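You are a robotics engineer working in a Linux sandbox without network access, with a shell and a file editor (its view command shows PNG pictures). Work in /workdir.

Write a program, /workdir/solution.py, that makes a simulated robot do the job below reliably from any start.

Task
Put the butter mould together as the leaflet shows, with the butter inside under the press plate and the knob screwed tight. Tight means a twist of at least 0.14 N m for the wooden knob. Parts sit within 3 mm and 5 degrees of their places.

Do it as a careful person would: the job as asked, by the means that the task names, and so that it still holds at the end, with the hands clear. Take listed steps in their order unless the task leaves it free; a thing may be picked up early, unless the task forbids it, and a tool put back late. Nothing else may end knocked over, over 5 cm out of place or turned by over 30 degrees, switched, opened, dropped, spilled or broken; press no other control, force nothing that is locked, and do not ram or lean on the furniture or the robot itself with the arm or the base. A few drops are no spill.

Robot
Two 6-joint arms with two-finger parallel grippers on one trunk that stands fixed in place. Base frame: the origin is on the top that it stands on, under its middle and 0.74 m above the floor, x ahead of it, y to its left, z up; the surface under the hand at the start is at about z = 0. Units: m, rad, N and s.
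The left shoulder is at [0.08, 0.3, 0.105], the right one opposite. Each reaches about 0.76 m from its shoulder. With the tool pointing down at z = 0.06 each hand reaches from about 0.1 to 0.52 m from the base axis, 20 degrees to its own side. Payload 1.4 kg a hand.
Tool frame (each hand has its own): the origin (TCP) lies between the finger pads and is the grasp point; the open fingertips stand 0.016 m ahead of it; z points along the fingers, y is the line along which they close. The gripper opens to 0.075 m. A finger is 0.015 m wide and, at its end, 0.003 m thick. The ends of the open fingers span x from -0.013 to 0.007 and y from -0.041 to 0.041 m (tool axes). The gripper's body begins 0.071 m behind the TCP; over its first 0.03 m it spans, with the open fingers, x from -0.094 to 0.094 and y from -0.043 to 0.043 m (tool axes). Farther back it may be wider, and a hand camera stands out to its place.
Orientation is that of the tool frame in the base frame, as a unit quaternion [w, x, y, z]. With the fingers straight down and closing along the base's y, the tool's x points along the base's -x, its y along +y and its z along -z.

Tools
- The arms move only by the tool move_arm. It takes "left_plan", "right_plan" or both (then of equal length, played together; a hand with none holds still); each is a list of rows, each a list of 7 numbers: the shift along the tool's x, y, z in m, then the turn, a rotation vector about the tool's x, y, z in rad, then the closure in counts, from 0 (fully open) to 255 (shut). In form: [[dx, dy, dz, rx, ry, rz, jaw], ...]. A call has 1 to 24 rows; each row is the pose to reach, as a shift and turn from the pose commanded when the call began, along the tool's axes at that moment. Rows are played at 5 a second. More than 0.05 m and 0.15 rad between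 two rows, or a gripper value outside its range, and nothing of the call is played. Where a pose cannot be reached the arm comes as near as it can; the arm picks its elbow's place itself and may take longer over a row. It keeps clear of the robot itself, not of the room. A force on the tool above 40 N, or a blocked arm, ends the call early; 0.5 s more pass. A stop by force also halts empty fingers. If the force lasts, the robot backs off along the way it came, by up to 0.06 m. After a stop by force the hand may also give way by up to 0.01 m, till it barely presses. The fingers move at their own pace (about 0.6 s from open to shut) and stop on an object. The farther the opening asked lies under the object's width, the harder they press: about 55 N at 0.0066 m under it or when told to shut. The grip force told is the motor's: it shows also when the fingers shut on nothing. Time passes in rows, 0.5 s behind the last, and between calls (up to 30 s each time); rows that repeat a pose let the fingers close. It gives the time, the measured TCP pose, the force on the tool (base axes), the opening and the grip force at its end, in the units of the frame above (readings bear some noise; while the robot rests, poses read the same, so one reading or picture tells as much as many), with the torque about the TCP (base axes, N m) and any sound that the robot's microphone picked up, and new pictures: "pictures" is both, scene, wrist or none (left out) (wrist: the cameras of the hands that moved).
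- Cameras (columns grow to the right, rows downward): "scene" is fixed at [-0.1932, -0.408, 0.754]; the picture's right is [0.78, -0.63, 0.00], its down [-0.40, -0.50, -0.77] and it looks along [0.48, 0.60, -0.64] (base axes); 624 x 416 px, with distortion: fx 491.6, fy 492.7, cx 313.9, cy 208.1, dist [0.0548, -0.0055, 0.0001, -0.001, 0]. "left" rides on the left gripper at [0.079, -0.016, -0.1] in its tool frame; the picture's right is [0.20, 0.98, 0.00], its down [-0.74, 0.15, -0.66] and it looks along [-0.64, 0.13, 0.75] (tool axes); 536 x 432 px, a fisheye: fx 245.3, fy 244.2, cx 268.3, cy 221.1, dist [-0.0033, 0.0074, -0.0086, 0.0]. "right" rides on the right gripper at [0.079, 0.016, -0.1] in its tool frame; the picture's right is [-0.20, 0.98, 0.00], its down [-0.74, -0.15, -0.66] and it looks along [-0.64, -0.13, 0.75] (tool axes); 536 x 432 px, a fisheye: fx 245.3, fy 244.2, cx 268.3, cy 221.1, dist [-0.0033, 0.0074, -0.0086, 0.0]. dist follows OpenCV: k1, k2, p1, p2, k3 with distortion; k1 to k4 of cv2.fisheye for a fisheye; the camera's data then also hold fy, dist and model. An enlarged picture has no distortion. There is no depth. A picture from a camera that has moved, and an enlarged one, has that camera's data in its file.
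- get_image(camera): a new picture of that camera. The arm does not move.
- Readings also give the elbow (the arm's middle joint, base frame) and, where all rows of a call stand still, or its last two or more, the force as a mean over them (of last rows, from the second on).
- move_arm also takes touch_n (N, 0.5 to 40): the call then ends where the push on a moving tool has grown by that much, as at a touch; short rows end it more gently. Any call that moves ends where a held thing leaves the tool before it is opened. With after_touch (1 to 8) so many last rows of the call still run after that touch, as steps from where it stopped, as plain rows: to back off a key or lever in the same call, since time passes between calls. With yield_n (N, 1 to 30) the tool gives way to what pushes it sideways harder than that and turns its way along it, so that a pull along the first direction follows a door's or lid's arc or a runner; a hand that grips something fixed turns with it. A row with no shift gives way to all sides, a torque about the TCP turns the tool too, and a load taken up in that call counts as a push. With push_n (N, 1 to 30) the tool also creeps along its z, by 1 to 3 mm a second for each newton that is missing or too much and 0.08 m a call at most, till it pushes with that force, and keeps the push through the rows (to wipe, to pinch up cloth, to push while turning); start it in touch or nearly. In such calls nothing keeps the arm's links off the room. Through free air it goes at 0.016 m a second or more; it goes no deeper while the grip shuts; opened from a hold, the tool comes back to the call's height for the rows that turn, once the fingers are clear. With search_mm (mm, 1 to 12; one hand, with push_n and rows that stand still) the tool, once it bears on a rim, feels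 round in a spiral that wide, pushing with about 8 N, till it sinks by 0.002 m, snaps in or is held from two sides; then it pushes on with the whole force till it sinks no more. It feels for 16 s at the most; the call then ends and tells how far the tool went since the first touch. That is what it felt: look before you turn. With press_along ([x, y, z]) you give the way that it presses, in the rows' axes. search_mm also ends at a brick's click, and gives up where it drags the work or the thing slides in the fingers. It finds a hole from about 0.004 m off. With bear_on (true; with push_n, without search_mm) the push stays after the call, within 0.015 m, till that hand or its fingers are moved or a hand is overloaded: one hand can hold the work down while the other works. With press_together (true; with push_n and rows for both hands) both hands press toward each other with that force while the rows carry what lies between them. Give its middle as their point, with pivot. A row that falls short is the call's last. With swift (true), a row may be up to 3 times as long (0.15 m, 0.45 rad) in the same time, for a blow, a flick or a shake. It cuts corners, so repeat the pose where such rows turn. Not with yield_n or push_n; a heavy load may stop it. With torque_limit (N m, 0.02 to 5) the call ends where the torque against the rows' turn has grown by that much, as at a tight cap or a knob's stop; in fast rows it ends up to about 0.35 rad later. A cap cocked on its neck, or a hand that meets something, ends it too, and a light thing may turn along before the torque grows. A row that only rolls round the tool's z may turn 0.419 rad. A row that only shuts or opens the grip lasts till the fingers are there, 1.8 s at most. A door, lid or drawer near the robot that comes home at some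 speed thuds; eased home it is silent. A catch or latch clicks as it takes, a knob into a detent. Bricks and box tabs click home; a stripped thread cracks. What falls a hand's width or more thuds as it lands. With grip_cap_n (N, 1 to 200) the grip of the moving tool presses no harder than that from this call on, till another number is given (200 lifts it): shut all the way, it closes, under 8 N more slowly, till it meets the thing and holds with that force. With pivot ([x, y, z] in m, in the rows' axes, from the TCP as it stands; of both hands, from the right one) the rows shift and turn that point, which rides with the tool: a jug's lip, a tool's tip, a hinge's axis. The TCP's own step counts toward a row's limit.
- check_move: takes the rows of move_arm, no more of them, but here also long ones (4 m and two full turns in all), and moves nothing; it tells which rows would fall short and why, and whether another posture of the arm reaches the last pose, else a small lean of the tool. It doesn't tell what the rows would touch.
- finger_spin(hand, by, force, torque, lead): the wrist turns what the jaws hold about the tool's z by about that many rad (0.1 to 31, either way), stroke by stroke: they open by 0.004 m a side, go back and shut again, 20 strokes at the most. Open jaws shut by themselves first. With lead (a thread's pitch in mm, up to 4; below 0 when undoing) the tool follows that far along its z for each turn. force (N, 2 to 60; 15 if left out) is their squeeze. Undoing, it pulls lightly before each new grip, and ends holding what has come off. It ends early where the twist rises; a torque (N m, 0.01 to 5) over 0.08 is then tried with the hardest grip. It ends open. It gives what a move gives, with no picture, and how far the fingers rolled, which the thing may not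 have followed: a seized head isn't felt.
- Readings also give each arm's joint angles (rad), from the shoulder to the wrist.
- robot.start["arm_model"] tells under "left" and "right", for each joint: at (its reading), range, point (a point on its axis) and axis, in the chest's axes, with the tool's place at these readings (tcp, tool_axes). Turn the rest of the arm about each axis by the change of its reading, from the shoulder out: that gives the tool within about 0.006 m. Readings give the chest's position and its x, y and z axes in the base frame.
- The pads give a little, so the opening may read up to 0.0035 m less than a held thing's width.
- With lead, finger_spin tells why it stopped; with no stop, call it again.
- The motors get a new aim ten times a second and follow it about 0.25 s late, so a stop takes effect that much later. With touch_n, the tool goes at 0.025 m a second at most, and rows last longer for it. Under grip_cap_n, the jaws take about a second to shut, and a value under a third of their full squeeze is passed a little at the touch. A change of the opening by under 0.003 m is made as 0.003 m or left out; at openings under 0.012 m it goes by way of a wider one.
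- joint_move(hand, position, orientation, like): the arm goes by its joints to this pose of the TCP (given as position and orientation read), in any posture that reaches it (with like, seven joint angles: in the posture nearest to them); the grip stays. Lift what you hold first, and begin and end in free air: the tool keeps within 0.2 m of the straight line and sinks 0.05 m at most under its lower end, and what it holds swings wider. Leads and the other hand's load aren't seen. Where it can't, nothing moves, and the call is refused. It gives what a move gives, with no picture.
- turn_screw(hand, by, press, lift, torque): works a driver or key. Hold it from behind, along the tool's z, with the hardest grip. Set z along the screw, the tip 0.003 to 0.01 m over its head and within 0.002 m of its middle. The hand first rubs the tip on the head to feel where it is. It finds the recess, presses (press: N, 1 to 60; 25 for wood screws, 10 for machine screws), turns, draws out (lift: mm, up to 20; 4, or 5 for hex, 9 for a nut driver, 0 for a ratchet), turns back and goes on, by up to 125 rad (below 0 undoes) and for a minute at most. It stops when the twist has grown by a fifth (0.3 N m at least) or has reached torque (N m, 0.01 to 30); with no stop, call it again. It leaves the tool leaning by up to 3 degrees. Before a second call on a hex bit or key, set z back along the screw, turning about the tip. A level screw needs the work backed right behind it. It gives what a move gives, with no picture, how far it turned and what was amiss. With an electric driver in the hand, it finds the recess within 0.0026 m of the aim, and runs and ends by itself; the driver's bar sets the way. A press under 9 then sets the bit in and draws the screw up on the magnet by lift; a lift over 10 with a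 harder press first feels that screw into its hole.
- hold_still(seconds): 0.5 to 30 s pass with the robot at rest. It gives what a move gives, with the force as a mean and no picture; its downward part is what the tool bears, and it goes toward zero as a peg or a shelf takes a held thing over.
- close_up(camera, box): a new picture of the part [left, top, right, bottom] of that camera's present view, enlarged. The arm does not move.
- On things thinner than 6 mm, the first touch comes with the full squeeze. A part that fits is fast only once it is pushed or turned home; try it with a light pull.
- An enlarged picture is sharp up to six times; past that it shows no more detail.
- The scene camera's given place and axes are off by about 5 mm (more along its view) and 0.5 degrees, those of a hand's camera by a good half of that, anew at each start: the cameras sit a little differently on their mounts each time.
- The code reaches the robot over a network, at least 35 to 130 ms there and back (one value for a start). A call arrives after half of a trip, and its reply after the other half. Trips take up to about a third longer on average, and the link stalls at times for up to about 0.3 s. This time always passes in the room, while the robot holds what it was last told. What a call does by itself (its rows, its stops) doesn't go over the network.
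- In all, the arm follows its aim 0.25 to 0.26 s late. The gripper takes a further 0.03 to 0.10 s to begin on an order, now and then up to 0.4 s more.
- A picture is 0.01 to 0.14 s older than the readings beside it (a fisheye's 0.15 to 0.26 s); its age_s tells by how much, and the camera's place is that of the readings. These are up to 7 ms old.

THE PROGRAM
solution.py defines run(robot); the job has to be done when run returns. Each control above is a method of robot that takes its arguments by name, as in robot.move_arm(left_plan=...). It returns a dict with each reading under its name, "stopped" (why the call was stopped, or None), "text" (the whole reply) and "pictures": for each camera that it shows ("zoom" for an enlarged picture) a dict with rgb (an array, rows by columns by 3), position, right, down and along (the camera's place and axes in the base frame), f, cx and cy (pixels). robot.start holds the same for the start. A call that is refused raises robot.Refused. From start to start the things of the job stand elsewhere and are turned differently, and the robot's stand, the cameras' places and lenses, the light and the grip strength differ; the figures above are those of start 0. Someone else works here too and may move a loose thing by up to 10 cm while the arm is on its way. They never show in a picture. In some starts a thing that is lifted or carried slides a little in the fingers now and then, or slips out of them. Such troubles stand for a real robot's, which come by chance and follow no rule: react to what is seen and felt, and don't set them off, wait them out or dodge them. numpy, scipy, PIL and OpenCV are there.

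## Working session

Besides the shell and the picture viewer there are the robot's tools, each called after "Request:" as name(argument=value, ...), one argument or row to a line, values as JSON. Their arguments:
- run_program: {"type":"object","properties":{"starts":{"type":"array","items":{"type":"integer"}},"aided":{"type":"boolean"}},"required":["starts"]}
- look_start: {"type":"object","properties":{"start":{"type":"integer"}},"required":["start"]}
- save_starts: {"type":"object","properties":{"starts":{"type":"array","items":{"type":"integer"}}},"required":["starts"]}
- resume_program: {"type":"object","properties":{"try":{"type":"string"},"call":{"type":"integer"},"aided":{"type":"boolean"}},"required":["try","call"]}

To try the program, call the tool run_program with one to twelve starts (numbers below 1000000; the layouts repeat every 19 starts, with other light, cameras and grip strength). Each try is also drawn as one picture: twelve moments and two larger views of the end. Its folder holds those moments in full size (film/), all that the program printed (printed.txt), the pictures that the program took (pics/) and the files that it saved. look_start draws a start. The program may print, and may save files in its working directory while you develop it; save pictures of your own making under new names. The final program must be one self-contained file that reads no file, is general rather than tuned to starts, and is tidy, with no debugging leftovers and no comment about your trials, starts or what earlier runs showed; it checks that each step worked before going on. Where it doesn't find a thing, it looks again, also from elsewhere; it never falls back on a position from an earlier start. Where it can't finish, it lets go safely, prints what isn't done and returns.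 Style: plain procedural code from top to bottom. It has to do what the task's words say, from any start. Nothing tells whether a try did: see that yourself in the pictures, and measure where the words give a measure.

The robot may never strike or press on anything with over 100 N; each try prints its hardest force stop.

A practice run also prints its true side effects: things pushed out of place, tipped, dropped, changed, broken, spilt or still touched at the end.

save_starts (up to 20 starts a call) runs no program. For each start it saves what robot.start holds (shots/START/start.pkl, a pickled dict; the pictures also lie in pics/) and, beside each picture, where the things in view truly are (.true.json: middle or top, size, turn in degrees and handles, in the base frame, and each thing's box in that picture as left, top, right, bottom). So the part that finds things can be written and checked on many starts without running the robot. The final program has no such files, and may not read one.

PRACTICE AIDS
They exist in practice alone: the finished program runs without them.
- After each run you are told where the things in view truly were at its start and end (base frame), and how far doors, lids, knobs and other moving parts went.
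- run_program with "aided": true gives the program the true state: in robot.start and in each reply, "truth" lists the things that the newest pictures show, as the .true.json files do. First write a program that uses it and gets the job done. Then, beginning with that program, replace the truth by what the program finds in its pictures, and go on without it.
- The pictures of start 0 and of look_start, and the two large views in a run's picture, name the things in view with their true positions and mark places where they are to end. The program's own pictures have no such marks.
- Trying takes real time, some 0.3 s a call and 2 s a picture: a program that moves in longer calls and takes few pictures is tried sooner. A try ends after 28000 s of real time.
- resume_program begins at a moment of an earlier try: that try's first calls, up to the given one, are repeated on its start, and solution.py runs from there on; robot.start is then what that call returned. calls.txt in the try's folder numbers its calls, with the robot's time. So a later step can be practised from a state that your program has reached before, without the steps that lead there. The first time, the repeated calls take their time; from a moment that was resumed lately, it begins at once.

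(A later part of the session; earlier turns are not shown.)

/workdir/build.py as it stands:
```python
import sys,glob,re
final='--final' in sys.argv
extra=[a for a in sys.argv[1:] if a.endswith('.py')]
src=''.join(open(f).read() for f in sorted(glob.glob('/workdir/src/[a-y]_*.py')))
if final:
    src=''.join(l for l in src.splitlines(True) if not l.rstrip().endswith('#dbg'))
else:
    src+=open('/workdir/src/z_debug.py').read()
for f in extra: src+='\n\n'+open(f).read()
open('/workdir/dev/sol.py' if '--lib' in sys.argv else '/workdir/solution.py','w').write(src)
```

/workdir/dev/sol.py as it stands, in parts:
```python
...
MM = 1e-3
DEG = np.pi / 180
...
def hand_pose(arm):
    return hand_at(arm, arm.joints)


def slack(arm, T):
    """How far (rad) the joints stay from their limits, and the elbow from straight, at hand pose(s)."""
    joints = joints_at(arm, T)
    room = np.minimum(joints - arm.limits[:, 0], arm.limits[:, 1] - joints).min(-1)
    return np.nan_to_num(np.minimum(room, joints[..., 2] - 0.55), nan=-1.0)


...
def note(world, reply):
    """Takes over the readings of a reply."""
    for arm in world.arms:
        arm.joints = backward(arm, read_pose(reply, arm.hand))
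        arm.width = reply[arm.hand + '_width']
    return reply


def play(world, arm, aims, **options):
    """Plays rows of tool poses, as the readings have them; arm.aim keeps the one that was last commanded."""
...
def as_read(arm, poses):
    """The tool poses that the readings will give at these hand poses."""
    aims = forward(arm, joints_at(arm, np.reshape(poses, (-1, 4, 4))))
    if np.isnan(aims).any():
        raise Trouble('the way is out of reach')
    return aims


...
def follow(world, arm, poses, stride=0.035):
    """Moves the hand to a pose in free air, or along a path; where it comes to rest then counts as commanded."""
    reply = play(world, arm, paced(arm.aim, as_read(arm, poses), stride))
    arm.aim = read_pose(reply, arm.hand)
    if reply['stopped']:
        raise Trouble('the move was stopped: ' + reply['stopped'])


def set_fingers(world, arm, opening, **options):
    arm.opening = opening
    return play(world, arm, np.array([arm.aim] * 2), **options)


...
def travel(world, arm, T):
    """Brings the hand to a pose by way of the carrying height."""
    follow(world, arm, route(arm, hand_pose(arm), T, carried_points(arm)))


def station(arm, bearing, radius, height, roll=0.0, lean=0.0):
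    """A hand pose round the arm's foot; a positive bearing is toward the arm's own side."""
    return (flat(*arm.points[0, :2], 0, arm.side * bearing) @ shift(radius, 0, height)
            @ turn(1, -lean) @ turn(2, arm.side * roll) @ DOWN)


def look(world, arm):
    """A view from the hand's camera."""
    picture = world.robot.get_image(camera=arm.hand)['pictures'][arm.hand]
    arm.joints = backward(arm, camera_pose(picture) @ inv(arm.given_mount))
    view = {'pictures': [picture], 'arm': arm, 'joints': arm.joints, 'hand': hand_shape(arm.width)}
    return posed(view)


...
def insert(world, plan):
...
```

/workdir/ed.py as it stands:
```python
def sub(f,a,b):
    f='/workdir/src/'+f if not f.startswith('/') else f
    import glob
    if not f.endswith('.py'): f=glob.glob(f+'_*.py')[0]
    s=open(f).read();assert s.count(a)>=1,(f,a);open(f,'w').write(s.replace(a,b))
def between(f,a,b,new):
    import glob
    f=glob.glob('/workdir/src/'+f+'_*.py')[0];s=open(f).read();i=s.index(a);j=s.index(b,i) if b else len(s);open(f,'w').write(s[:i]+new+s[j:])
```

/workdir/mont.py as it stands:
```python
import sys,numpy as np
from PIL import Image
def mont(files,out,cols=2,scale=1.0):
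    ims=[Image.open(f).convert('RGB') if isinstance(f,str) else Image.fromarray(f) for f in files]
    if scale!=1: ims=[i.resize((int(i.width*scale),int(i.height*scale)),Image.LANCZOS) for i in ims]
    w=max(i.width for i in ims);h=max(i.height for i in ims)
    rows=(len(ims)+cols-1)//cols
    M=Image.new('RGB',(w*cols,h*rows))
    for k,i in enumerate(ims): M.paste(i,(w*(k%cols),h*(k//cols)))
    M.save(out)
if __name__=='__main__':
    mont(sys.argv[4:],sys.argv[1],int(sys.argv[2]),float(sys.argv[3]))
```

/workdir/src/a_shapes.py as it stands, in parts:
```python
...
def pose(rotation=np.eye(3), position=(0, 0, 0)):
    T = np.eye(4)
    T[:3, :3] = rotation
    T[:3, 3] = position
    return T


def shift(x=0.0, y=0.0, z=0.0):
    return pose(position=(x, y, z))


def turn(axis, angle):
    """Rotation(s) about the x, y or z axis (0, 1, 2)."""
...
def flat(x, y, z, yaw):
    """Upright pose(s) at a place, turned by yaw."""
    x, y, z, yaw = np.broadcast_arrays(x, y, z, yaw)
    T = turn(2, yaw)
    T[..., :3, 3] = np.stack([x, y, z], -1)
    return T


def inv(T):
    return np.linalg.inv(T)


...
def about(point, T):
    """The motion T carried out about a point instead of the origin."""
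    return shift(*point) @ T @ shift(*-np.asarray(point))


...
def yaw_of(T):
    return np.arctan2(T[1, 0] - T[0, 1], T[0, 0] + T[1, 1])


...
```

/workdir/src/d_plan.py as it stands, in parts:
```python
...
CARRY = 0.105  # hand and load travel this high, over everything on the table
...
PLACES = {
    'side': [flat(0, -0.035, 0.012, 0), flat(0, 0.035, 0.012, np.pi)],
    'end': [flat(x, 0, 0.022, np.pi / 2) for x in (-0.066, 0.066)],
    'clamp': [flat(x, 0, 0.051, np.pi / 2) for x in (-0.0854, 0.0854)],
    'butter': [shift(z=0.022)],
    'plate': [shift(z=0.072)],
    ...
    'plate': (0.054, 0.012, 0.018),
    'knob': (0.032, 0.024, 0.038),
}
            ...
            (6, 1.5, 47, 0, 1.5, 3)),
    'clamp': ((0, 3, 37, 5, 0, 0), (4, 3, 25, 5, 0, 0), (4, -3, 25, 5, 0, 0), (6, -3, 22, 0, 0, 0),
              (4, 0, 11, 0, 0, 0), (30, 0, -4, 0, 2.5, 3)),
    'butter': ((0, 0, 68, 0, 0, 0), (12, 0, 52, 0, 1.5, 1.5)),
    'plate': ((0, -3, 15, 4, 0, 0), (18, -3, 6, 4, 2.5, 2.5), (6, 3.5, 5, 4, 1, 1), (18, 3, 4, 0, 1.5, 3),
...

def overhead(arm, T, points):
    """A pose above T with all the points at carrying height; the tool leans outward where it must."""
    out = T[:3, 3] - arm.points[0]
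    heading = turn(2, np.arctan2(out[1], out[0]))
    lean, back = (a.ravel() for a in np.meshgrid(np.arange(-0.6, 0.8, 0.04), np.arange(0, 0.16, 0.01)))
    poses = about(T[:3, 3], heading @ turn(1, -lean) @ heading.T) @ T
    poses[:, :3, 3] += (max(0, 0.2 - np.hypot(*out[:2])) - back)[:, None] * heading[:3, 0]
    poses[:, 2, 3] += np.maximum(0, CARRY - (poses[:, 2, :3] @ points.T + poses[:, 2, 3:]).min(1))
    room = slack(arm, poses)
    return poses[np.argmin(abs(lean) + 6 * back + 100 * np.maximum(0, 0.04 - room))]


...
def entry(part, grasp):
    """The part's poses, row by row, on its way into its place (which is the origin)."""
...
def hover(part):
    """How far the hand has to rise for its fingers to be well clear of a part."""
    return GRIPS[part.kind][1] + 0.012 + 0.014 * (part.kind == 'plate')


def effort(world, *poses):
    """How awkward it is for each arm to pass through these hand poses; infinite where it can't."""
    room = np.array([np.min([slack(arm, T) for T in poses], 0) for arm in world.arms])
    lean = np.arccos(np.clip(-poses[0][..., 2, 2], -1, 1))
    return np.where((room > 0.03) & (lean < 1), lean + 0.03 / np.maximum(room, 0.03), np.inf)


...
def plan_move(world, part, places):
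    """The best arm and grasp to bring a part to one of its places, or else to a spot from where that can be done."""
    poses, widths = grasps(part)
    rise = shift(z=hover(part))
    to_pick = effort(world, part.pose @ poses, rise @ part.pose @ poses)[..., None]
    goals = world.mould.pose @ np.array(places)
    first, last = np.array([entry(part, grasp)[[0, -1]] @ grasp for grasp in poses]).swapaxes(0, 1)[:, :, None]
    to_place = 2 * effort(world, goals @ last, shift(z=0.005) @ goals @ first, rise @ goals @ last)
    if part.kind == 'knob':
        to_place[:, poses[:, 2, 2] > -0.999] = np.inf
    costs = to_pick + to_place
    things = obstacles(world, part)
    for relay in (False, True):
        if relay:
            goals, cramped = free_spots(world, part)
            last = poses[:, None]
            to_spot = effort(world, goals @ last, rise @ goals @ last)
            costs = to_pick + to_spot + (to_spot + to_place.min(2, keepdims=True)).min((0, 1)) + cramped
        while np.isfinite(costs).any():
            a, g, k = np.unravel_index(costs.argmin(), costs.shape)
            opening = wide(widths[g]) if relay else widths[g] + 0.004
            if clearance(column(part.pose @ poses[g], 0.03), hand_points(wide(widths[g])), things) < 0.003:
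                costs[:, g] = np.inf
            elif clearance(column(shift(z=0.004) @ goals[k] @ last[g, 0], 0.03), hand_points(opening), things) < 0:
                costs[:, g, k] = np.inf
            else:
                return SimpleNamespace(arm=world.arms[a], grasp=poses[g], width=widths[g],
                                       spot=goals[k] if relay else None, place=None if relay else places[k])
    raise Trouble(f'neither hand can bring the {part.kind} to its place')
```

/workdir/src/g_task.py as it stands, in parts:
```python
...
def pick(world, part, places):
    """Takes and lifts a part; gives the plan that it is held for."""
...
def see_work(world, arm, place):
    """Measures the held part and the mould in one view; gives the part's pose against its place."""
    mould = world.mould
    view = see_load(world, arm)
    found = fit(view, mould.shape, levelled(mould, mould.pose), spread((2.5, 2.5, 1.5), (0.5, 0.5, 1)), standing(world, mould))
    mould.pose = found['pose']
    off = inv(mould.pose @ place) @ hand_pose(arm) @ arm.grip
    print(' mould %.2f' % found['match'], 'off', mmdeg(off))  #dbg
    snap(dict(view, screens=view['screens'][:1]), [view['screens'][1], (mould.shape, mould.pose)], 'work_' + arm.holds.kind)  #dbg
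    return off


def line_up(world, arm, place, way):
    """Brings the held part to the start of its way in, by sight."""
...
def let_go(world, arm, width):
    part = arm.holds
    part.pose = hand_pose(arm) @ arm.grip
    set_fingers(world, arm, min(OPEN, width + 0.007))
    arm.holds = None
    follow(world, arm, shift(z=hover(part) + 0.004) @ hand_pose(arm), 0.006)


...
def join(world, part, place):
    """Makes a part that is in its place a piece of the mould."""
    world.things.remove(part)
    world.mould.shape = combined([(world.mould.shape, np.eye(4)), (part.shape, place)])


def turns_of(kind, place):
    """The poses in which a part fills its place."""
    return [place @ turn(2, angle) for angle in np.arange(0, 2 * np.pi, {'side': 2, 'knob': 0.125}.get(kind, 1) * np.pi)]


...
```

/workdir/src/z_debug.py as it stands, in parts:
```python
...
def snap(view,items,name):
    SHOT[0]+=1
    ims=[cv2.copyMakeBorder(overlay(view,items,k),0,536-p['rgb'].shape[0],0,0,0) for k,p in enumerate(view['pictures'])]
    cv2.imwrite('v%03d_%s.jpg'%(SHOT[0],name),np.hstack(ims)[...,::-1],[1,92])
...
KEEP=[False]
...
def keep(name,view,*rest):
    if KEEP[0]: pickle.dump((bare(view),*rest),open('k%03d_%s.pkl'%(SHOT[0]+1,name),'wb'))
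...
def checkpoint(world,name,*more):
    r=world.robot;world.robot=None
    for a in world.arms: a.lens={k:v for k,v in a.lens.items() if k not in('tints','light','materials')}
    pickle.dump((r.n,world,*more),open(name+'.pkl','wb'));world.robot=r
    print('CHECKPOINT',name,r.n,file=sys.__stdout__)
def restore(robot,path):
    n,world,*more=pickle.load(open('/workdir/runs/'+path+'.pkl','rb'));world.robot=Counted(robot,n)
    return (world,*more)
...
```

```bash
cd /workdir/runs/014_start5; grep -A12 "pick butter" full.txt | cut -c1-150; grep -A8 "pick plate" full.txt | cut -c1-150; ls v*butte* v*plate* | head -14; b=($(ls v*work_butter*)); p=($(ls v*work_plate*)); python3 ../../mont.py ../../pics/m1.jpg 1 0.75 ${b[-2]} ${b[-1]} ${p[1]} ${p[2]}
```

```text
pick butter left pitch 0.2 
  refit butter 0.64 246 [-4.1  0.7 -0.2  0.1  0.5 -0.3]
  refit butter 0.63 248 [-0.3 -0.1  0.7 -0.2  0.1  0. ]
  width 0.0473
  load 0.55 [ 1.  -1.1 -8.3  0.4 -0.2  0.3] mould 0.57 off [ 2.3  0.9 60.6  1.4 -1.9 -0.2]
  load 0.60 [-0.2 -0.3 -0.6 -0.  -0.1  0.2] mould 0.57 off [-0.1 -1.3 64.7  0.3 -0.2  0.8]
  load 0.59 [-0.  -0.1 -0.1 -0.   0.   0. ] mould 0.59 off [-1.2  0.2 69.2 -0.   0.4  0.1]
  load 0.55 [ 0.   0.1  0.1  0.   0.  -0. ] mould 0.55 off [ 0.3 -1.2 54.6 -0.2 -0.2 -0.2]
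TRIAL butter [0. 0. 0. 0.] True [ 0.3 -1.2 54.6 -0.2 -0.2 -0.2] [-0.1, -0.1, -1.3] [([0.086, 0.137], 0)]
  load 0.48 [-1.7 -0.   4.  -0.2  2.7 -0.1] mould 0.54 off [-2.2 -1.2 30.4 -0.4  2.9 -0.3]
TRIAL sunk [-2.2 -1.2 30.4 -0.4  2.9 -0.3] [([0.057, 0.108], 0)]
pick plate left pitch 0.0 
  refit plate 0.60 306 [ 0.3  2.6  6.1 -0.5  0.4 -0.2]
pick plate left pitch 0.0 
  refit plate 0.60 306 [ 0.3  2.6  6.1 -0.5  0.4 -0.2]
  refit plate 0.52 307 [-0.5 -0.  -0.   0.1 -0.1 -0.1]
  width 0.0535
  load 0.42 [ 0.2  0.9  2.1  0.   1.2 -0.2] mould 0.52 off [ 1.8 -0.9 25.6 -0.2 -1.5 -0.1]
  load 0.44 [ 0.9 -0.3 -1.8 -0.8 -1.1  0.4] mould 0.52 off [ 3.7 -0.  17.6 -1.2 -5.4  0.4]
  load 0.36 [-0.7  0.3  1.6  0.4  0.9 -0.2] mould 0.52 off [ 2.7  1.1 20.4  0.  -4.   0.1]
  load 0.40 [ 0.7 -0.3 -1.8 -0.3 -0.6  0.2] mould 0.50 off [ 0.1 -0.3  9.2 -0.3 -0.5 -0.9]
TRIAL plate [ 0.4 -0.7  0.8 -0.5] False [ 0.1 -0.3  9.2 -0.3 -0.5 -0.9] [-1.5, 0.8, 5.3] [([0.078, 0.114], 1)]
v084_refit_butte.jpg
v085_refit_butte.jpg
v086_work_butter.jpg
v087_work_butter.jpg
v088_work_butter.jpg
v089_work_butter.jpg
v090_work_butter.jpg
v091_refit_plate.jpg
v092_refit_plate.jpg
v093_work_plate.jpg
v094_work_plate.jpg
v095_work_plate.jpg
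v096_work_plate.jpg
v097_work_plate.jpg
```

View /workdir/pics/m1.jpg

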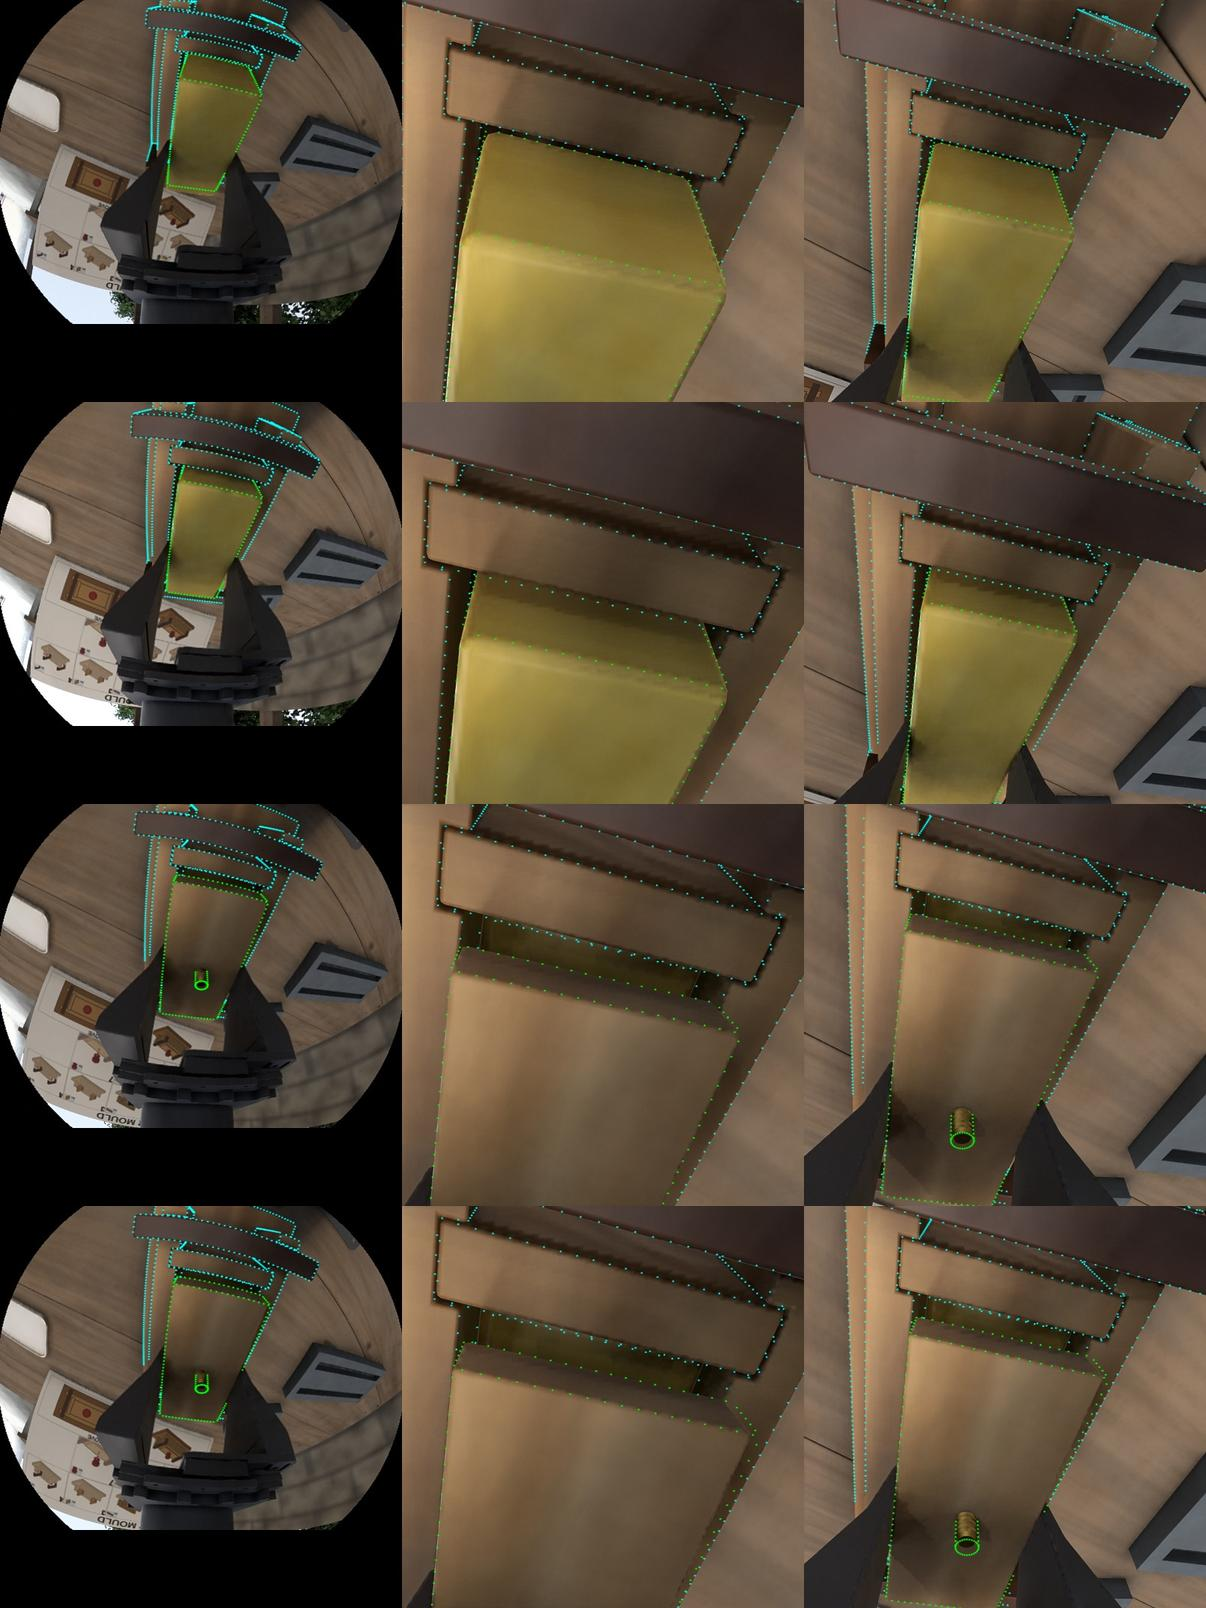

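```bash
cd /workdir; python3 - <<'EOF'
from ed import *
between('d',"    'clamp': ((0, 3, 37","    'butter': ((0, 0, 68","""    'clamp': ((0, 4, 36, 7, 0, 0), (5, 4, 16, 7, 0, 0), (5, -2.5, 16, 7, 0, 0), (6, -2.5, 15, 0, 0, 0),
              (3, 0, 9, 0, 0, 0), (30, 0, 1, 0, 3, 3), (12, 0, -4, 0, 3, 3.5), (3, 0, -4, 0, 0, 0)),
""")
sub('d',"flat(x, 0, 0.051, np.pi / 2)","flat(x, 0, 0.052, np.pi / 2)")
sub('d',"'knob': (0.032, 0.024, 0.038)","'knob': (0.032, 0.028, 0.038)")
sub('d',"to_place = 2 * effort(world, goals @ last, shift(z=0.005) @ goals @ first, rise @ goals @ last)","to_place = 2 * effort(world, goals @ last, shift(z=0.005) @ goals @ first)")
sub('g',"follow(world, arm, shift(z=hover(part) + 0.004) @ hand_pose(arm), 0.006)","follow(world, arm, np.array([lifted(arm, hand_pose(arm), rise) for rise in np.linspace(0.01, hover(part) + 0.004, 4)]), 0.006)")
between('d','def overhead(','def between(','''def lifted(arm, T, rise, points=None):
    """The pose T raised, or raised till the points are that high; the tool leans and draws back where it must."""
    out = T[:3, 3] - arm.points[0]
    heading = turn(2, np.arctan2(out[1], out[0]))
    lean, back = (a.ravel() for a in np.meshgrid(np.arange(-0.6, 0.8, 0.04), np.arange(0, 0.16, 0.01)))
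    poses = about(T[:3, 3], heading @ turn(1, -lean) @ heading.T) @ T
    if points is not None:
        rise = np.maximum(0, rise - (poses[:, 2, :3] @ points.T + poses[:, 2, 3:]).min(1))
        back = back - max(0, 0.2 - np.hypot(*out[:2]))
    poses[:, :3, 3] -= back[:, None] * heading[:3, 0]
    poses[:, 2, 3] += rise
    room = slack(arm, poses)
    return poses[np.argmin(abs(lean) + 6 * back + 100 * np.maximum(0, 0.04 - room))]


def overhead(arm, T, points):
    return lifted(arm, T, CARRY, points)


''')
sub('g',"    mould.pose = found['pose']\n","    mould.pose = found['pose']\n    keep('work', view, arm.holds.kind, mould.shape, mould.pose, place, world.robot.truth)  #dbg\n")
EOF
cat > dev/x_knob.py <<'EOF'
@logged
def run(robot):
    KEEP[0]=True
    world,plan=restore(robot,'014_start8/plate1')
    arm,place=plan.arm,plan.place;part=arm.holds;way=entry(part,plan.grasp)
    travel(world, arm, shift(z=0.005) @ world.mould.pose @ place @ way[0] @ inv(arm.grip))
    line_up(world,arm,place,way)
    play(world,arm,as_read(arm,world.mould.pose@place@way[1:]@inv(arm.grip)))
    see_work(world,arm,place)
    let_go(world,plan.arm,plan.width);join(world,part,plan.place)
    part=next(t for t in world.things if t.kind=='knob')
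    plan=pick(world,part,turns_of('knob',PLACES['knob'][0]))
    arm,place=plan.arm,plan.place;way=entry(part,plan.grasp)
    travel(world, arm, shift(z=0.005) @ world.mould.pose @ place @ way[0] @ inv(arm.grip))
    line_up(world,arm,place,way)
    checkpoint(world,'over',plan)
    tr=lambda:[(t['name'],t['centre'],t['yaw'],t['tilt']) for t in world.robot.truth if 'knob' in t['name'] or 'plate' in t['name']]
    print(tr(),arm.joints)
    r=play(world,arm,as_read(arm,world.mould.pose@place@way[1:]@inv(arm.grip)))
    print(r['text'])
    see_work(world,arm,place);print(tr())
    for k in range(3):
        r=note(world,world.robot.finger_spin(hand=arm.hand,by=6.0,force=15,torque=.2,lead=1.5))
        print(r['text']);v=look(world,arm);print(tr());snap(v,[],'spin')
EOF
python3 build.py dev/x_knob.py
```

```text
(no output)
```

Request:
resume_program(
  try="014_start8",
  call=436,
  aided=true,
)

```text
start 8: the program crashed; ended at 641 s after 28 calls; force stops 0; side effects: bm knob is still touched; picture: runs/015_start8/film.png
truly, at the start (base frame, m): mould base middle [0.287, 0.02, 0.011], turned -179.0 degrees; mould side middle [0.205, 0.26, 0.045], turned 84.0 degrees; mould end middle [0.468, 0.196, 0.04], turned -79.0 degrees; mould clamp middle [0.326, -0.144, 0.02], turned 9.0 degrees; mould side middle [0.265, 0.253, 0.045], turned 84.0 degrees; mould end middle [0.48, 0.137, 0.04], turned -79.0 degrees; mould clamp middle [0.2, -0.349, 0.02], turned 141.0 degrees; butter block middle [0.469, -0.229, 0.029], turned -85.0 degrees; press plate middle [0.445, -0.411, 0.016], turned -34.0 degrees; wooden knob middle [0.272, -0.218, 0.019], turned 131.0 degrees; butter dish middle [0.469, -0.229, 0.005], turned -85.0 degrees;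 end holder middle [0.474, 0.167, 0.012], turned -79.0 degrees; side holder middle [0.235, 0.257, 0.012], turned -96.0 degrees; leaflet middle [0.65, -0.05, 0.133], turned -92.0 degrees; scrubbing brush middle [0.71, 0.473, 0.042], turned -96.0 degrees
truly, at the end (base frame, m): mould base middle [0.287, 0.019, 0.011], turned -179.0 degrees; mould side middle [0.288, -0.015, 0.047], turned 1.0 degrees; mould end middle [0.353, 0.021, 0.052], turned -179.0 degrees; mould clamp middle [0.202, 0.018, 0.072], turned 1.0 degrees; mould side middle [0.286, 0.054, 0.047], turned -179.0 degrees; mould end middle [0.22, 0.018, 0.052], turned -179.0 degrees; mould clamp middle [0.373, 0.022, 0.072], turned -178.0 degrees; press plate middle [0.288, 0.02, 0.088], turned 1.0 degrees; wooden knob middle [0.271, -0.219, 0.038], turned 130.0 degrees; butter dish middle [0.469, -0.229, 0.005], turned -85.0 degrees; side holder middle [0.235, 0.257, 0.012], turned -96.0 degrees; leaflet middle [0.65, -0.05, 0.133], turned -92.0 degrees; end holder middle [0.474, 0.167, 0.012], turned -79.0 degrees
Traceback (most recent call last):
  File "solution.py", line 1357, in run
    try: f(robot)
         ~^^^^^^^
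  File "solution.py", line 1375, in run
    travel(world, arm, shift(z=0.005) @ world.mould.pose @ place @ way[0] @ inv(arm.grip))
                       ~~~~~~~~~~~~~~~~~~~~~~~~~~~~~~~~~~^~~~~~~
ValueError: matmul: Input operand 1 does not have enough dimensions (has 0, gufunc core with signature (n?,k),(k,m?)->(n?,m?) requires 1)
```

```bash
cd /workdir; d=$(ls -d runs/* | tail -1); echo $d; cat $d/full.txt | grep -vE "^(left|right|chest)[_ ](orient|joint|elbow|position|axes)" | cut -c1-420
```

```text
runs/015_start8
  load 0.46 [-0.1 -0.9  0.   0.1 -0.2  0.1] mould 0.44 off [-3.1  0.3 26.5  1.   4.8  0.1]
  load 0.51 [ 0.6  0.1  0.7  0.1 -0.3  0.2] mould 0.37 off [-0.8 -0.5 16.   0.8  3.9  0.4]
  load 0.53 [-0.2 -0.1 -0.3 -0.1  0.1  0. ] mould 0.38 off [-3.9  1.2 18.3  0.1  4.2  0.1]
  load 0.56 [-0.9 -0.  -0.3  0.2  0.7 -0.1] mould 0.41 off [-1.2 -0.   5.9 -0.7  1.1  0.1]
pick knob right pitch 0.0 relay
  refit knob 0.60 186 [-0.9 -1.2  1.7 -0.2  0.7 -0. ]
  refit knob 0.59 184 [ 1.   0.8  0.3  0.1 -0.3  0.1]
  width 0.0299
```

```bash
cd /workdir; python3 build.py --lib; cat > dev/t_reach.py <<'EOF'
import sys;sys.path.insert(0,'/workdir/dev')
from sol import *
import json
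n,world,plan=pickle.load(open('/workdir/runs/014_start8/plate1.pkl','rb'))
for arm in world.arms:
  print(arm.hand,arm.offsets/DEG,arm.shift/MM)
  for lean in (0,.1,.2):
    for z in (.115,.125,.135,.145):
        out=[]
        for roll in (0,.5,1,1.5,1.9):
            rs=np.arange(.1,.55,.005);ok=np.array([slack(arm,station(arm,-.8,r,z,roll,lean))>.01 for r in rs])
            out.append('%.3f-%.3f'%(rs[ok].min(),rs[ok].max()) if ok.any() else 'none')
        print(lean,z,*out)
for i in range(19):
    t=json.load(open('shots/%d/pics/000_scene.true.json'%i))['things'];c=np.array([x for x in t if x['name']=='mould base'][0]['centre'][:2])
    print(i,c.tolist(),'%.3f %.3f'%(np.linalg.norm(c-(.06,.3)),np.linalg.norm(c-(.06,-.3))),end=' | ')
EOF
python3 dev/t_reach.py
```

```text
left [ 0.2 -0.3 -0.2  0.7 -1.8  3.7] [ 1.7  8.4 -2.9]
0 0.115 0.100-0.385 0.100-0.390 0.100-0.405 0.100-0.425 0.100-0.445
0 0.125 0.100-0.375 0.100-0.380 0.100-0.395 0.100-0.415 0.115-0.430
0 0.135 0.100-0.360 0.100-0.365 0.100-0.380 0.110-0.400 0.130-0.415
0 0.145 0.100-0.345 0.100-0.350 0.110-0.360 0.130-0.380 0.145-0.400
0.1 0.115 0.100-0.425 0.100-0.430 0.100-0.450 0.100-0.470 0.100-0.490
0.1 0.125 0.100-0.415 0.100-0.425 0.100-0.440 0.100-0.460 0.100-0.480
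0.1 0.135 0.100-0.405 0.100-0.410 0.100-0.425 0.100-0.450 0.110-0.470
0.1 0.145 0.100-0.395 0.100-0.400 0.100-0.415 0.110-0.435 0.125-0.455
0.2 0.115 0.100-0.460 0.100-0.465 0.100-0.480 0.100-0.500 0.100-0.520
0.2 0.125 0.100-0.450 0.100-0.460 0.100-0.475 0.100-0.495 0.100-0.515
0.2 0.135 0.100-0.445 0.100-0.450 0.100-0.465 0.100-0.490 0.100-0.510
0.2 0.145 0.100-0.435 0.100-0.440 0.100-0.460 0.100-0.480 0.110-0.500
right [-0.2  0.5 -0.2 -3.4 -2.5  2.3] [-14.7  -7.1   2.2]
0 0.115 0.100-0.360 0.100-0.365 0.100-0.380 0.100-0.400 0.105-0.420
0 0.125 0.100-0.345 0.100-0.350 0.100-0.365 0.105-0.385 0.120-0.405
0 0.135 0.100-0.330 0.100-0.335 0.105-0.350 0.125-0.370 0.140-0.385
0 0.145 0.110-0.310 0.115-0.315 0.125-0.325 0.145-0.345 0.165-0.365
0.1 0.115 0.100-0.410 0.100-0.415 0.100-0.430 0.100-0.450 0.100-0.470
0.1 0.125 0.100-0.395 0.100-0.400 0.100-0.415 0.100-0.440 0.105-0.460
0.1 0.135 0.100-0.385 0.100-0.390 0.100-0.405 0.105-0.425 0.120-0.445
0.1 0.145 0.100-0.370 0.100-0.375 0.100-0.390 0.115-0.415 0.135-0.435
0.2 0.115 0.100-0.445 0.100-0.455 0.100-0.470 0.100-0.490 0.100-0.510
0.2 0.125 0.100-0.440 0.100-0.445 0.100-0.460 0.100-0.485 0.100-0.505
0.2 0.135 0.100-0.430 0.100-0.435 0.100-0.450 0.100-0.475 0.105-0.495
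0.2 0.145 0.100-0.420 0.100-0.425 0.100-0.440 0.100-0.465 0.115-0.485
0 [0.387, 0.336] 0.329 0.715 | 1 [0.296, 0.056] 0.339 0.427 | 2 [0.228, 0.051] 0.300 0.389 | 3 [0.348, 0.376] 0.298 0.735 | 4 [0.227, -0.047] 0.385 0.303 | 5 [0.277, 0.307] 0.217 0.645 | 6 [0.239, 0.212] 0.199 0.542 | 7 [0.356, 0.331] 0.298 0.697 | 8 [0.287, 0.02] 0.360 0.392 | 9 [0.324, 0.031] 0.377 0.423 | 10 [0.266, 0.067] 0.311 0.421 | 11 [0.224, 0.227] 0.180 0.552 | 12 [0.302, 0.15] 0.285 0.511 | 13 [0.197, 0.01] 0.321 0.339 | 14 [0.236, 0.087] 0.276 0.425 | 15 [0.255, 0.279] 0.196 0.611 | 16 [0.247, -0.079] 0.423 0.289 | 17 [0.3, 0.012] 0.375 0.394 | 18 [0.221, 0.122] 0.240 0.452 | 
```

```bash
cd /workdir; python3 - <<'EOF'
from ed import *
sub('d',"""    if part.kind == 'knob':
        to_place[:, poses[:, 2, 2] > -0.999] = np.inf
""","")
s=open('dev/x_knob.py').read()
s=s[:s.index("    for k in range(3):")]+'''    checkpoint(world,'on',plan)
    P=world.mould.pose@place
    for k in range(4):
        H=hand_pose(arm);K=H@arm.grip
        angles=np.arange(0,3,.13);poses=about(K[:3,3],turn(2,-angles))@H
        poses=poses[:np.argmin(np.r_[slack(arm,poses),0]>.02)];print('stroke',len(poses)*.13)
        poses=shift(z=-.004)@poses
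        for c in np.array_split(poses,max(1,len(poses)//4)):
            r=play(world,arm,as_read(arm,c),torque_limit=.25)
            print(r['stopped'],r[arm.hand+'_ft_torque'],r[arm.hand+'_wrist_force'],'z %.1f'%(hand_pose(arm)[2,3]*1e3),[l for l in r['text'].splitlines() if 'sound' in l or 'heard' in l])
            if r['stopped']: break
        v=look(world,arm);print(tr());snap(v,[],'spin')
        set_fingers(world,arm,.045)
        v=look(world,arm);print('open',tr())
        H=hand_pose(arm);K=H@arm.grip
        angles=np.arange(0,3,.13);poses=about(K[:3,3],turn(2,angles))@H
        poses=poses[:np.argmin(np.r_[slack(arm,poses),0]>.05)]
        follow(world,arm,poses)
        set_fingers(world,arm,0,grip_cap_n=15)
'''
open('dev/x_knob.py','w').write(s)
EOF
python3 build.py dev/x_knob.py
```

```text
(no output)
```

Request:
resume_program(
  try="014_start8",
  call=436,
  aided=true,
)

```text
start 8: the program ran to its end; ended at 706 s after 73 calls; force stops 0; side effects: bm knob is still touched; picture: runs/016_start8/film.png
truly, at the start (base frame, m): mould base middle [0.287, 0.02, 0.011], turned -179.0 degrees; mould side middle [0.205, 0.26, 0.045], turned 84.0 degrees; mould end middle [0.468, 0.196, 0.04], turned -79.0 degrees; mould clamp middle [0.326, -0.144, 0.02], turned 9.0 degrees; mould side middle [0.265, 0.253, 0.045], turned 84.0 degrees; mould end middle [0.48, 0.137, 0.04], turned -79.0 degrees; mould clamp middle [0.2, -0.349, 0.02], turned 141.0 degrees; butter block middle [0.469, -0.229, 0.029], turned -85.0 degrees; press plate middle [0.445, -0.411, 0.016], turned -34.0 degrees; wooden knob middle [0.272, -0.218, 0.019], turned 131.0 degrees; butter dish middle [0.469, -0.229, 0.005], turned -85.0 degrees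; end holder middle [0.474, 0.167, 0.012], turned -79.0 degrees; side holder middle [0.235, 0.257, 0.012], turned -96.0 degrees; leaflet middle [0.65, -0.05, 0.133], turned -92.0 degrees; scrubbing brush middle [0.71, 0.473, 0.042], turned -96.0 degrees
truly, at the end (base frame, m): mould base middle [0.287, 0.02, 0.011], turned -179.0 degrees; mould side middle [0.288, -0.015, 0.047], turned 1.0 degrees; mould end middle [0.353, 0.021, 0.052], turned -179.0 degrees; mould clamp middle [0.201, 0.018, 0.072], turned 1.0 degrees; mould side middle [0.286, 0.055, 0.047], turned -179.0 degrees; mould end middle [0.22, 0.018, 0.052], turned -179.0 degrees; mould clamp middle [0.373, 0.022, 0.072], turned -179.0 degrees; press plate middle [0.288, 0.022, 0.088], turned 1.0 degrees; wooden knob middle [0.288, 0.022, 0.117], turned -34.0 degrees; side holder middle [0.235, 0.257, 0.012], turned -96.0 degrees; end holder middle [0.474, 0.167, 0.012], turned -79.0 degrees; butter dish middle [0.469, -0.229, 0.005], turned -85.0 degrees; leaflet middle [0.65, -0.05, 0.133], turned -92.0 degrees
CHECKPOINT over 467
CHECKPOINT on 471
```

```bash
cd /workdir; d=$(ls -d runs/* | tail -1); echo $d; cat $d/full.txt | grep -vE "^(left|right|chest)[_ ](orient|joint|elbow|position|axes)" | cut -c1-220
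```

```text
runs/016_start8
  load 0.47 [-0.1 -0.9  0.   0.1 -0.2  0. ] mould 0.41 off [-3.2  0.3 26.   1.1  4.8  0.3]
  load 0.51 [ 0.6  0.   0.7  0.  -0.3  0.3] mould 0.36 off [-1.6 -0.5 19.1  1.   4.7  0.3]
  load 0.53 [-1.  -0.  -0.6  0.1  0.8 -0.2] mould 0.45 off [ 1.4 -0.4  5.  -1.1  0.1  0.5]
pick knob right pitch 0.2 
  refit knob 0.51 186 [0.4 0.2 2.3 0.  0.2 0.5]
  refit knob 0.56 179 [-0.2  0.8 -0.4  0.   0.3  0.5]
  width 0.0301
  load 0.58 [-0.5  0.7  0.4 -0.5  0.1 -0. ] mould 0.46 off [ 1.5 -0.5 28.1  0.7  0.2  0.2]
  load 0.59 [ 0. -0.  0. -0.  0. -0.] mould 0.44 off [ 0.2 -0.  18.6 -0.2  0.5 -0.2]
[('press plate', [0.286, 0.02, 0.088], 1.0, 0), ('wooden knob', [0.286, 0.02, 0.127], 153.0, 1)] [0.9 0.5 1.2 1.3 1.6 0.1]
clock: 644.3
left_wrist_force: [0.5, 0.1, 0.2]
left_ft_torque: [0.01, 0.0, -0.01]
left_width: 0.0191
left_finger_force: 0.1
right_wrist_force: [0.3, 0.7, 2.2]
right_ft_torque: [0.01, 0.14, -0.01]
right_width: 0.0301
right_finger_force: 57.2
  load 0.58 [-0.4 -0.1  0.  -0.1  0.8 -0. ] mould 0.44 off [-0.7  1.2  9.5  0.2 -0.1 -0.1]
[('press plate', [0.285, 0.02, 0.088], 1.0, 1), ('wooden knob', [0.285, 0.02, 0.119], 153.0, 1)]
stroke 1.4300000000000002
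None [-0.01, 0.09, 0.04] [-1.0, -2.9, -0.5] z 125.3 []
None [-0.03, 0.06, 0.03] [-1.0, -1.8, 0.3] z 125.5 []
[('press plate', [0.285, 0.02, 0.088], 1.0, 1), ('wooden knob', [0.285, 0.019, 0.118], 79.0, 1)]
open [('press plate', [0.286, 0.02, 0.088], 1.0, 0), ('wooden knob', [0.286, 0.02, 0.118], 79.0, 0)]
stroke 2.73
None [0.02, 0.15, 0.03] [2.1, 0.9, 2.1] z 126.2 []
None [-0.02, -0.07, 0.07] [-0.9, -1.1, -0.6] z 125.7 []
None [-0.04, -0.01, 0.07] [-0.3, -1.6, -0.7] z 125.8 []
None [-0.04, 0.05, 0.05] [-0.4, -1.4, 1.3] z 125.7 []
None [0.0, 0.07, 0.07] [-0.1, -2.9, 0.4] z 125.5 []
[('press plate', [0.286, 0.02, 0.088], 0.0, 1), ('wooden knob', [0.286, 0.02, 0.117], -70.0, 1)]
open [('press plate', [0.286, 0.02, 0.088], 0.0, 0), ('wooden knob', [0.286, 0.02, 0.118], -70.0, 0)]
stroke 2.8600000000000003
None [0.08, 0.01, 0.02] [-0.9, -1.8, 1.0] z 122.9 []
None [-0.03, -0.09, 0.06] [0.1, -0.7, 0.6] z 122.8 []
None [-0.11, -0.05, 0.03] [0.3, -0.7, 3.0] z 122.7 []
None [-0.03, -0.05, 0.02] [-0.3, -3.1, 0.4] z 122.7 []
None [-0.06, 0.11, 0.04] [1.2, 0.1, 2.7] z 123.1 []
[('press plate', [0.286, 0.02, 0.088], 0.0, 1), ('wooden knob', [0.286, 0.02, 0.117], 135.0, 1)]
open [('press plate', [0.286, 0.02, 0.088], 0.0, 0), ('wooden knob', [0.286, 0.02, 0.117], 135.0, 0)]
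stroke 3.12
None [-0.03, 0.03, -0.02] [-1.3, -2.3, 0.2] z 115.9 []
None [-0.03, 0.11, 0.01] [2.2, 1.5, 2.8] z 116.3 []
None [-0.03, -0.06, 0.02] [1.0, -1.4, 0.4] z 116.1 []
None [-0.02, -0.03, 0.05] [0.7, 1.8, 2.3] z 115.7 []
None [-0.04, 0.04, 0.03] [0.7, 0.1, 1.4] z 116.0 []
None [-0.04, 0.07, 0.06] [-0.3, -1.4, -0.1] z 115.9 []
[('press plate', [0.285, 0.02, 0.088], 0.0, 1), ('wooden knob', [0.285, 0.02, 0.117], -35.0, 1)]
open [('press plate', [0.285, 0.021, 0.088], 0.0, 0), ('wooden knob', [0.285, 0.021, 0.117], -35.0, 0)]
```

```bash
cd /workdir; cat > dev/x_knob2.py <<'EOF'
@logged
def run(robot):
    world,plan=restore(robot,'016_start8/on')
    arm,place=plan.arm,plan.place
    tr=lambda:[(t['name'],t['centre'],t['yaw'],t['tilt']) for t in world.robot.truth if 'knob' in t['name'] or 'plate' in t['name']]
    K=hand_pose(arm)@arm.grip
    G=inv(arm.grip)
    angles=np.arange(-3,3,.13);total=0
    K=flat(*K[:3,3],yaw_of(K))
    set_fingers(world,arm,.045)
    for k in range(24):
        poses=shift(z=-total/2/np.pi*.00125)@K@turn(2,-angles)@G
        poses=poses[slack(arm,poses)>.04]
        follow(world,arm,between(arm,hand_pose(arm),poses[0],.05))
        checkpoint(world,'s%d'%k,plan,K,G,total) if k>5 and k%2==0 else 0
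        set_fingers(world,arm,0,grip_cap_n=30)
        r=play(world,arm,as_read(arm,shift(z=-.002)@poses[1:]),torque_limit=.25)
        total+=len(poses)*.13
        print(k,'%.1f'%total,r['stopped'],r[arm.hand+'_ft_torque'],r[arm.hand+'_wrist_force'],'z %.1f'%(hand_pose(arm)[2,3]*1e3))
        if r['stopped']: print(r['text'])
        set_fingers(world,arm,.045)
        if k%3==0 or r['stopped']: v=look(world,arm);print('open',tr());snap(v,[],'spin')
        if r['stopped']: break
EOF
python3 build.py dev/x_knob2.py
```

```text
(no output)
```

Request:
resume_program(
  try="016_start8",
  call=471,
  aided=true,
)

```text
start 8: the program ran to its end; ended at 870 s after 81 calls; force stops 0; side effects: none; picture: runs/017_start8/film.png
truly, at the start (base frame, m): mould base middle [0.287, 0.02, 0.011], turned -179.0 degrees; mould side middle [0.205, 0.26, 0.045], turned 84.0 degrees; mould end middle [0.468, 0.196, 0.04], turned -79.0 degrees; mould clamp middle [0.326, -0.144, 0.02], turned 9.0 degrees; mould side middle [0.265, 0.253, 0.045], turned 84.0 degrees; mould end middle [0.48, 0.137, 0.04], turned -79.0 degrees; mould clamp middle [0.2, -0.349, 0.02], turned 141.0 degrees; butter block middle [0.469, -0.229, 0.029], turned -85.0 degrees; press plate middle [0.445, -0.411, 0.016], turned -34.0 degrees; wooden knob middle [0.272, -0.218, 0.019], turned 131.0 degrees; butter dish middle [0.469, -0.229, 0.005], turned -85.0 degrees; end holder middle [0.474, 0.167, 0.012], turned -79.0 degrees; side holder middle [0.235, 0.257, 0.012], turned -96.0 degrees; leaflet middle [0.65, -0.05, 0.133], turned -92.0 degrees; scrubbing brush middle [0.71, 0.473, 0.042], turned -96.0 degrees
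truly, at the end (base frame, m): mould base middle [0.287, 0.02, 0.011], turned -179.0 degrees; mould side middle [0.287, -0.015, 0.047], turned 1.0 degrees; mould end middle [0.353, 0.021, 0.052], turned -179.0 degrees; mould clamp middle [0.201, 0.018, 0.072], turned 1.0 degrees; mould side middle [0.286, 0.055, 0.047], turned -179.0 degrees; mould end middle [0.219, 0.019, 0.052], turned -179.0 degrees; mould clamp middle [0.372, 0.021, 0.072], turned -179.0 degrees; press plate middle [0.285, 0.02, 0.088], turned 2.0 degrees; wooden knob middle [0.285, 0.02, 0.111], turned 153.0 degrees; side holder middle [0.235, 0.257, 0.012], turned -96.0 degrees; end holder middle [0.474, 0.167, 0.012], turned -79.0 degrees; butter dish middle [0.469, -0.229, 0.005], turned -85.0 degrees; leaflet middle [0.65, -0.05, 0.133], turned -92.0 degrees
CHECKPOINT s6 505
CHECKPOINT s8 516
CHECKPOINT s10 527
CHECKPOINT s12 537
CHECKPOINT s14 548
```

```bash
cd /workdir; d=$(ls -d runs/* | tail -1); echo $d; cat $d/full.txt | grep -vE "^(left|right|chest)[_ ](orient|joint|elbow|position|axes)" | cut -c1-300; tail -3 $d/calls.txt; head -3 $d/calls.txt
```

```text
runs/017_start8
0 2.9 None [-0.02, 0.03, 0.05] [-1.6, -1.1, 0.1] z 125.2
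open [('press plate', [0.285, 0.021, 0.088], 1.0, 0), ('wooden knob', [0.285, 0.021, 0.118], -3.0, 0)]
1 5.7 None [0.02, -0.06, -0.01] [-0.7, -1.7, -0.6] z 121.7
2 8.6 None [-0.04, -0.05, 0.02] [0.9, 2.2, 1.9] z 118.4
3 11.4 None [-0.05, -0.07, -0.01] [-1.3, -3.2, -2.1] z 120.1
open [('press plate', [0.285, 0.02, 0.088], 1.0, 0), ('wooden knob', [0.285, 0.02, 0.117], 46.0, 0)]
4 14.3 None [-0.03, 0.05, 0.09] [1.1, 0.5, 0.9] z 122.5
5 17.2 None [0.01, 0.05, 0.0] [-0.6, -2.3, -0.2] z 122.0
6 20.1 None [-0.02, -0.02, 0.07] [-1.0, -2.0, -0.3] z 121.2
open [('press plate', [0.285, 0.021, 0.088], 1.0, 0), ('wooden knob', [0.285, 0.021, 0.115], -66.0, 0)]
7 23.1 None [-0.06, -0.04, 0.11] [-1.6, -2.1, 1.0] z 122.0
8 26.1 None [-0.06, 0.07, 0.02] [0.3, -1.0, 0.4] z 120.2
9 29.1 None [-0.05, 0.05, 0.05] [1.3, 0.6, -0.6] z 119.2
open [('press plate', [0.285, 0.021, 0.088], 1.0, 0), ('wooden knob', [0.285, 0.021, 0.114], 168.0, 0)]
10 32.1 None [0.0, 0.09, 0.05] [1.6, 0.1, 2.0] z 119.7
11 35.1 None [-0.05, 0.02, 0.06] [-0.5, -0.6, 0.7] z 118.7
12 38.1 None [-0.01, 0.06, 0.07] [-0.4, -2.6, 0.3] z 118.2
open [('press plate', [0.284, 0.022, 0.088], 1.0, 0), ('wooden knob', [0.284, 0.022, 0.112], 41.0, 0)]
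13 41.2 None [-0.1, 0.07, 0.07] [0.9, 0.8, 2.1] z 118.9
   [call 550 move_arm: stopped in row 13 (right hand): the torque grew by the amount asked; the commanded pose is now the measured one | []]
14 44.3 stopped in row 13 (right hand): the torque grew by the amount asked; the commanded pose is now the measured one [0.04, 0.05, -0.04] [0.6, -0.2, 0.5] z 116.7
clock: 868.9
left_wrist_force: [-0.3, -0.5, 0.0]
left_ft_torque: [-0.05, 0.0, 0.0]
left_width: 0.0191
left_finger_force: 0.0
right_wrist_force: [0.6, -0.2, 0.5]
right_ft_torque: [0.04, 0.05, -0.04]
right_width: 0.0302
right_finger_force: 25.3
stopped in row 13 (right hand): the torque grew by the amount asked; the commanded pose is now the measured one
open [('press plate', [0.285, 0.02, 0.088], 2.0, 0), ('wooden knob', [0.285, 0.02, 0.111], 153.0, 0)]
550 868.9 s move_arm
551 870.1 s move_arm
552 870.2 s get_image
1 1.3 s move_arm
2 1.4 s get_image
3 5.8 s move_arm
```

```bash
cd /workdir; cat > dev/x_knob3.py <<'EOF'
@logged
def run(robot):
    world,plan,K,G,total=restore(robot,'017_start8/s14')
    arm,place=plan.arm,plan.place
    tr=lambda:[(t['name'][-5:],t['centre'][2],t['yaw']) for t in world.robot.truth if 'knob' in t['name'] or 'plate' in t['name'] or 'base' in t['name']]
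    angles=np.arange(-3,3,.065)
    poses=shift(z=-total/2/np.pi*.00125)@K@turn(2,-angles)@G
    poses=poses[slack(arm,poses)>.04]
    set_fingers(world,arm,0,grip_cap_n=200)
    poses=shift(z=-.002)@poses
    r=play(world,arm,as_read(arm,poses[1:10]))
    for i in range(10,len(poses)):
        r=play(world,arm,as_read(arm,poses[[i,i,i]]))
        if i%2==0: v=look(world,arm)
        print(i,'cmd %.1f got %.1f'%(yaw_of(poses[i]@inv(G))/DEG,yaw_of(hand_pose(arm)@inv(G))/DEG),r['stopped'],r[arm.hand+'_ft_torque'],tr() if i%2==0 else '',[l for l in r['text'].splitlines() if not l.startswith(('left','right','chest','clock'))])
EOF
python3 build.py dev/x_knob3.py
```

```text
(no output)
```

Request:
resume_program(
  try="017_start8",
  call=548,
  aided=true,
)

```text
start 8: the program ran to its end; ended at 915 s after 59 calls; force stops 0; side effects: bm knob is still touched; picture: runs/018_start8/film.png
truly, at the start (base frame, m): mould base middle [0.287, 0.02, 0.011], turned -179.0 degrees; mould side middle [0.205, 0.26, 0.045], turned 84.0 degrees; mould end middle [0.468, 0.196, 0.04], turned -79.0 degrees; mould clamp middle [0.326, -0.144, 0.02], turned 9.0 degrees; mould side middle [0.265, 0.253, 0.045], turned 84.0 degrees; mould end middle [0.48, 0.137, 0.04], turned -79.0 degrees; mould clamp middle [0.2, -0.349, 0.02], turned 141.0 degrees; butter block middle [0.469, -0.229, 0.029], turned -85.0 degrees; press plate middle [0.445, -0.411, 0.016], turned -34.0 degrees; wooden knob middle [0.272, -0.218, 0.019], turned 131.0 degrees; butter dish middle [0.469, -0.229, 0.005], turned -85.0 degrees; end holder middle [0.474, 0.167, 0.012], turned -79.0 degrees; side holder middle [0.235, 0.257, 0.012], turned -96.0 degrees; leaflet middle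 [0.65, -0.05, 0.133], turned -92.0 degrees; scrubbing brush middle [0.71, 0.473, 0.042], turned -96.0 degrees
truly, at the end (base frame, m): mould base middle [0.278, 0.021, 0.011], turned 160.0 degrees; mould side middle [0.266, -0.011, 0.047], turned -20.0 degrees; mould end middle [0.341, -0.001, 0.052], turned 160.0 degrees; mould clamp middle [0.198, 0.051, 0.072], turned -20.0 degrees; mould side middle [0.29, 0.055, 0.047], turned 160.0 degrees; mould end middle [0.215, 0.045, 0.052], turned 160.0 degrees; mould clamp middle [0.359, -0.007, 0.072], turned 160.0 degrees; butter block middle [0.277, 0.023, 0.047], turned 162.0 degrees; press plate middle [0.277, 0.022, 0.088], turned -22.0 degrees; wooden knob middle [0.277, 0.022, 0.111], turned 130.0 degrees; side holder middle [0.235, 0.257, 0.012], turned -96.0 degrees; end holder middle [0.474, 0.167, 0.012], turned -79.0 degrees; butter dish middle [0.469, -0.229, 0.005], turned -85.0 degrees; leaflet middle [0.65, -0.05, 0.133], turned -92.0 degrees
```

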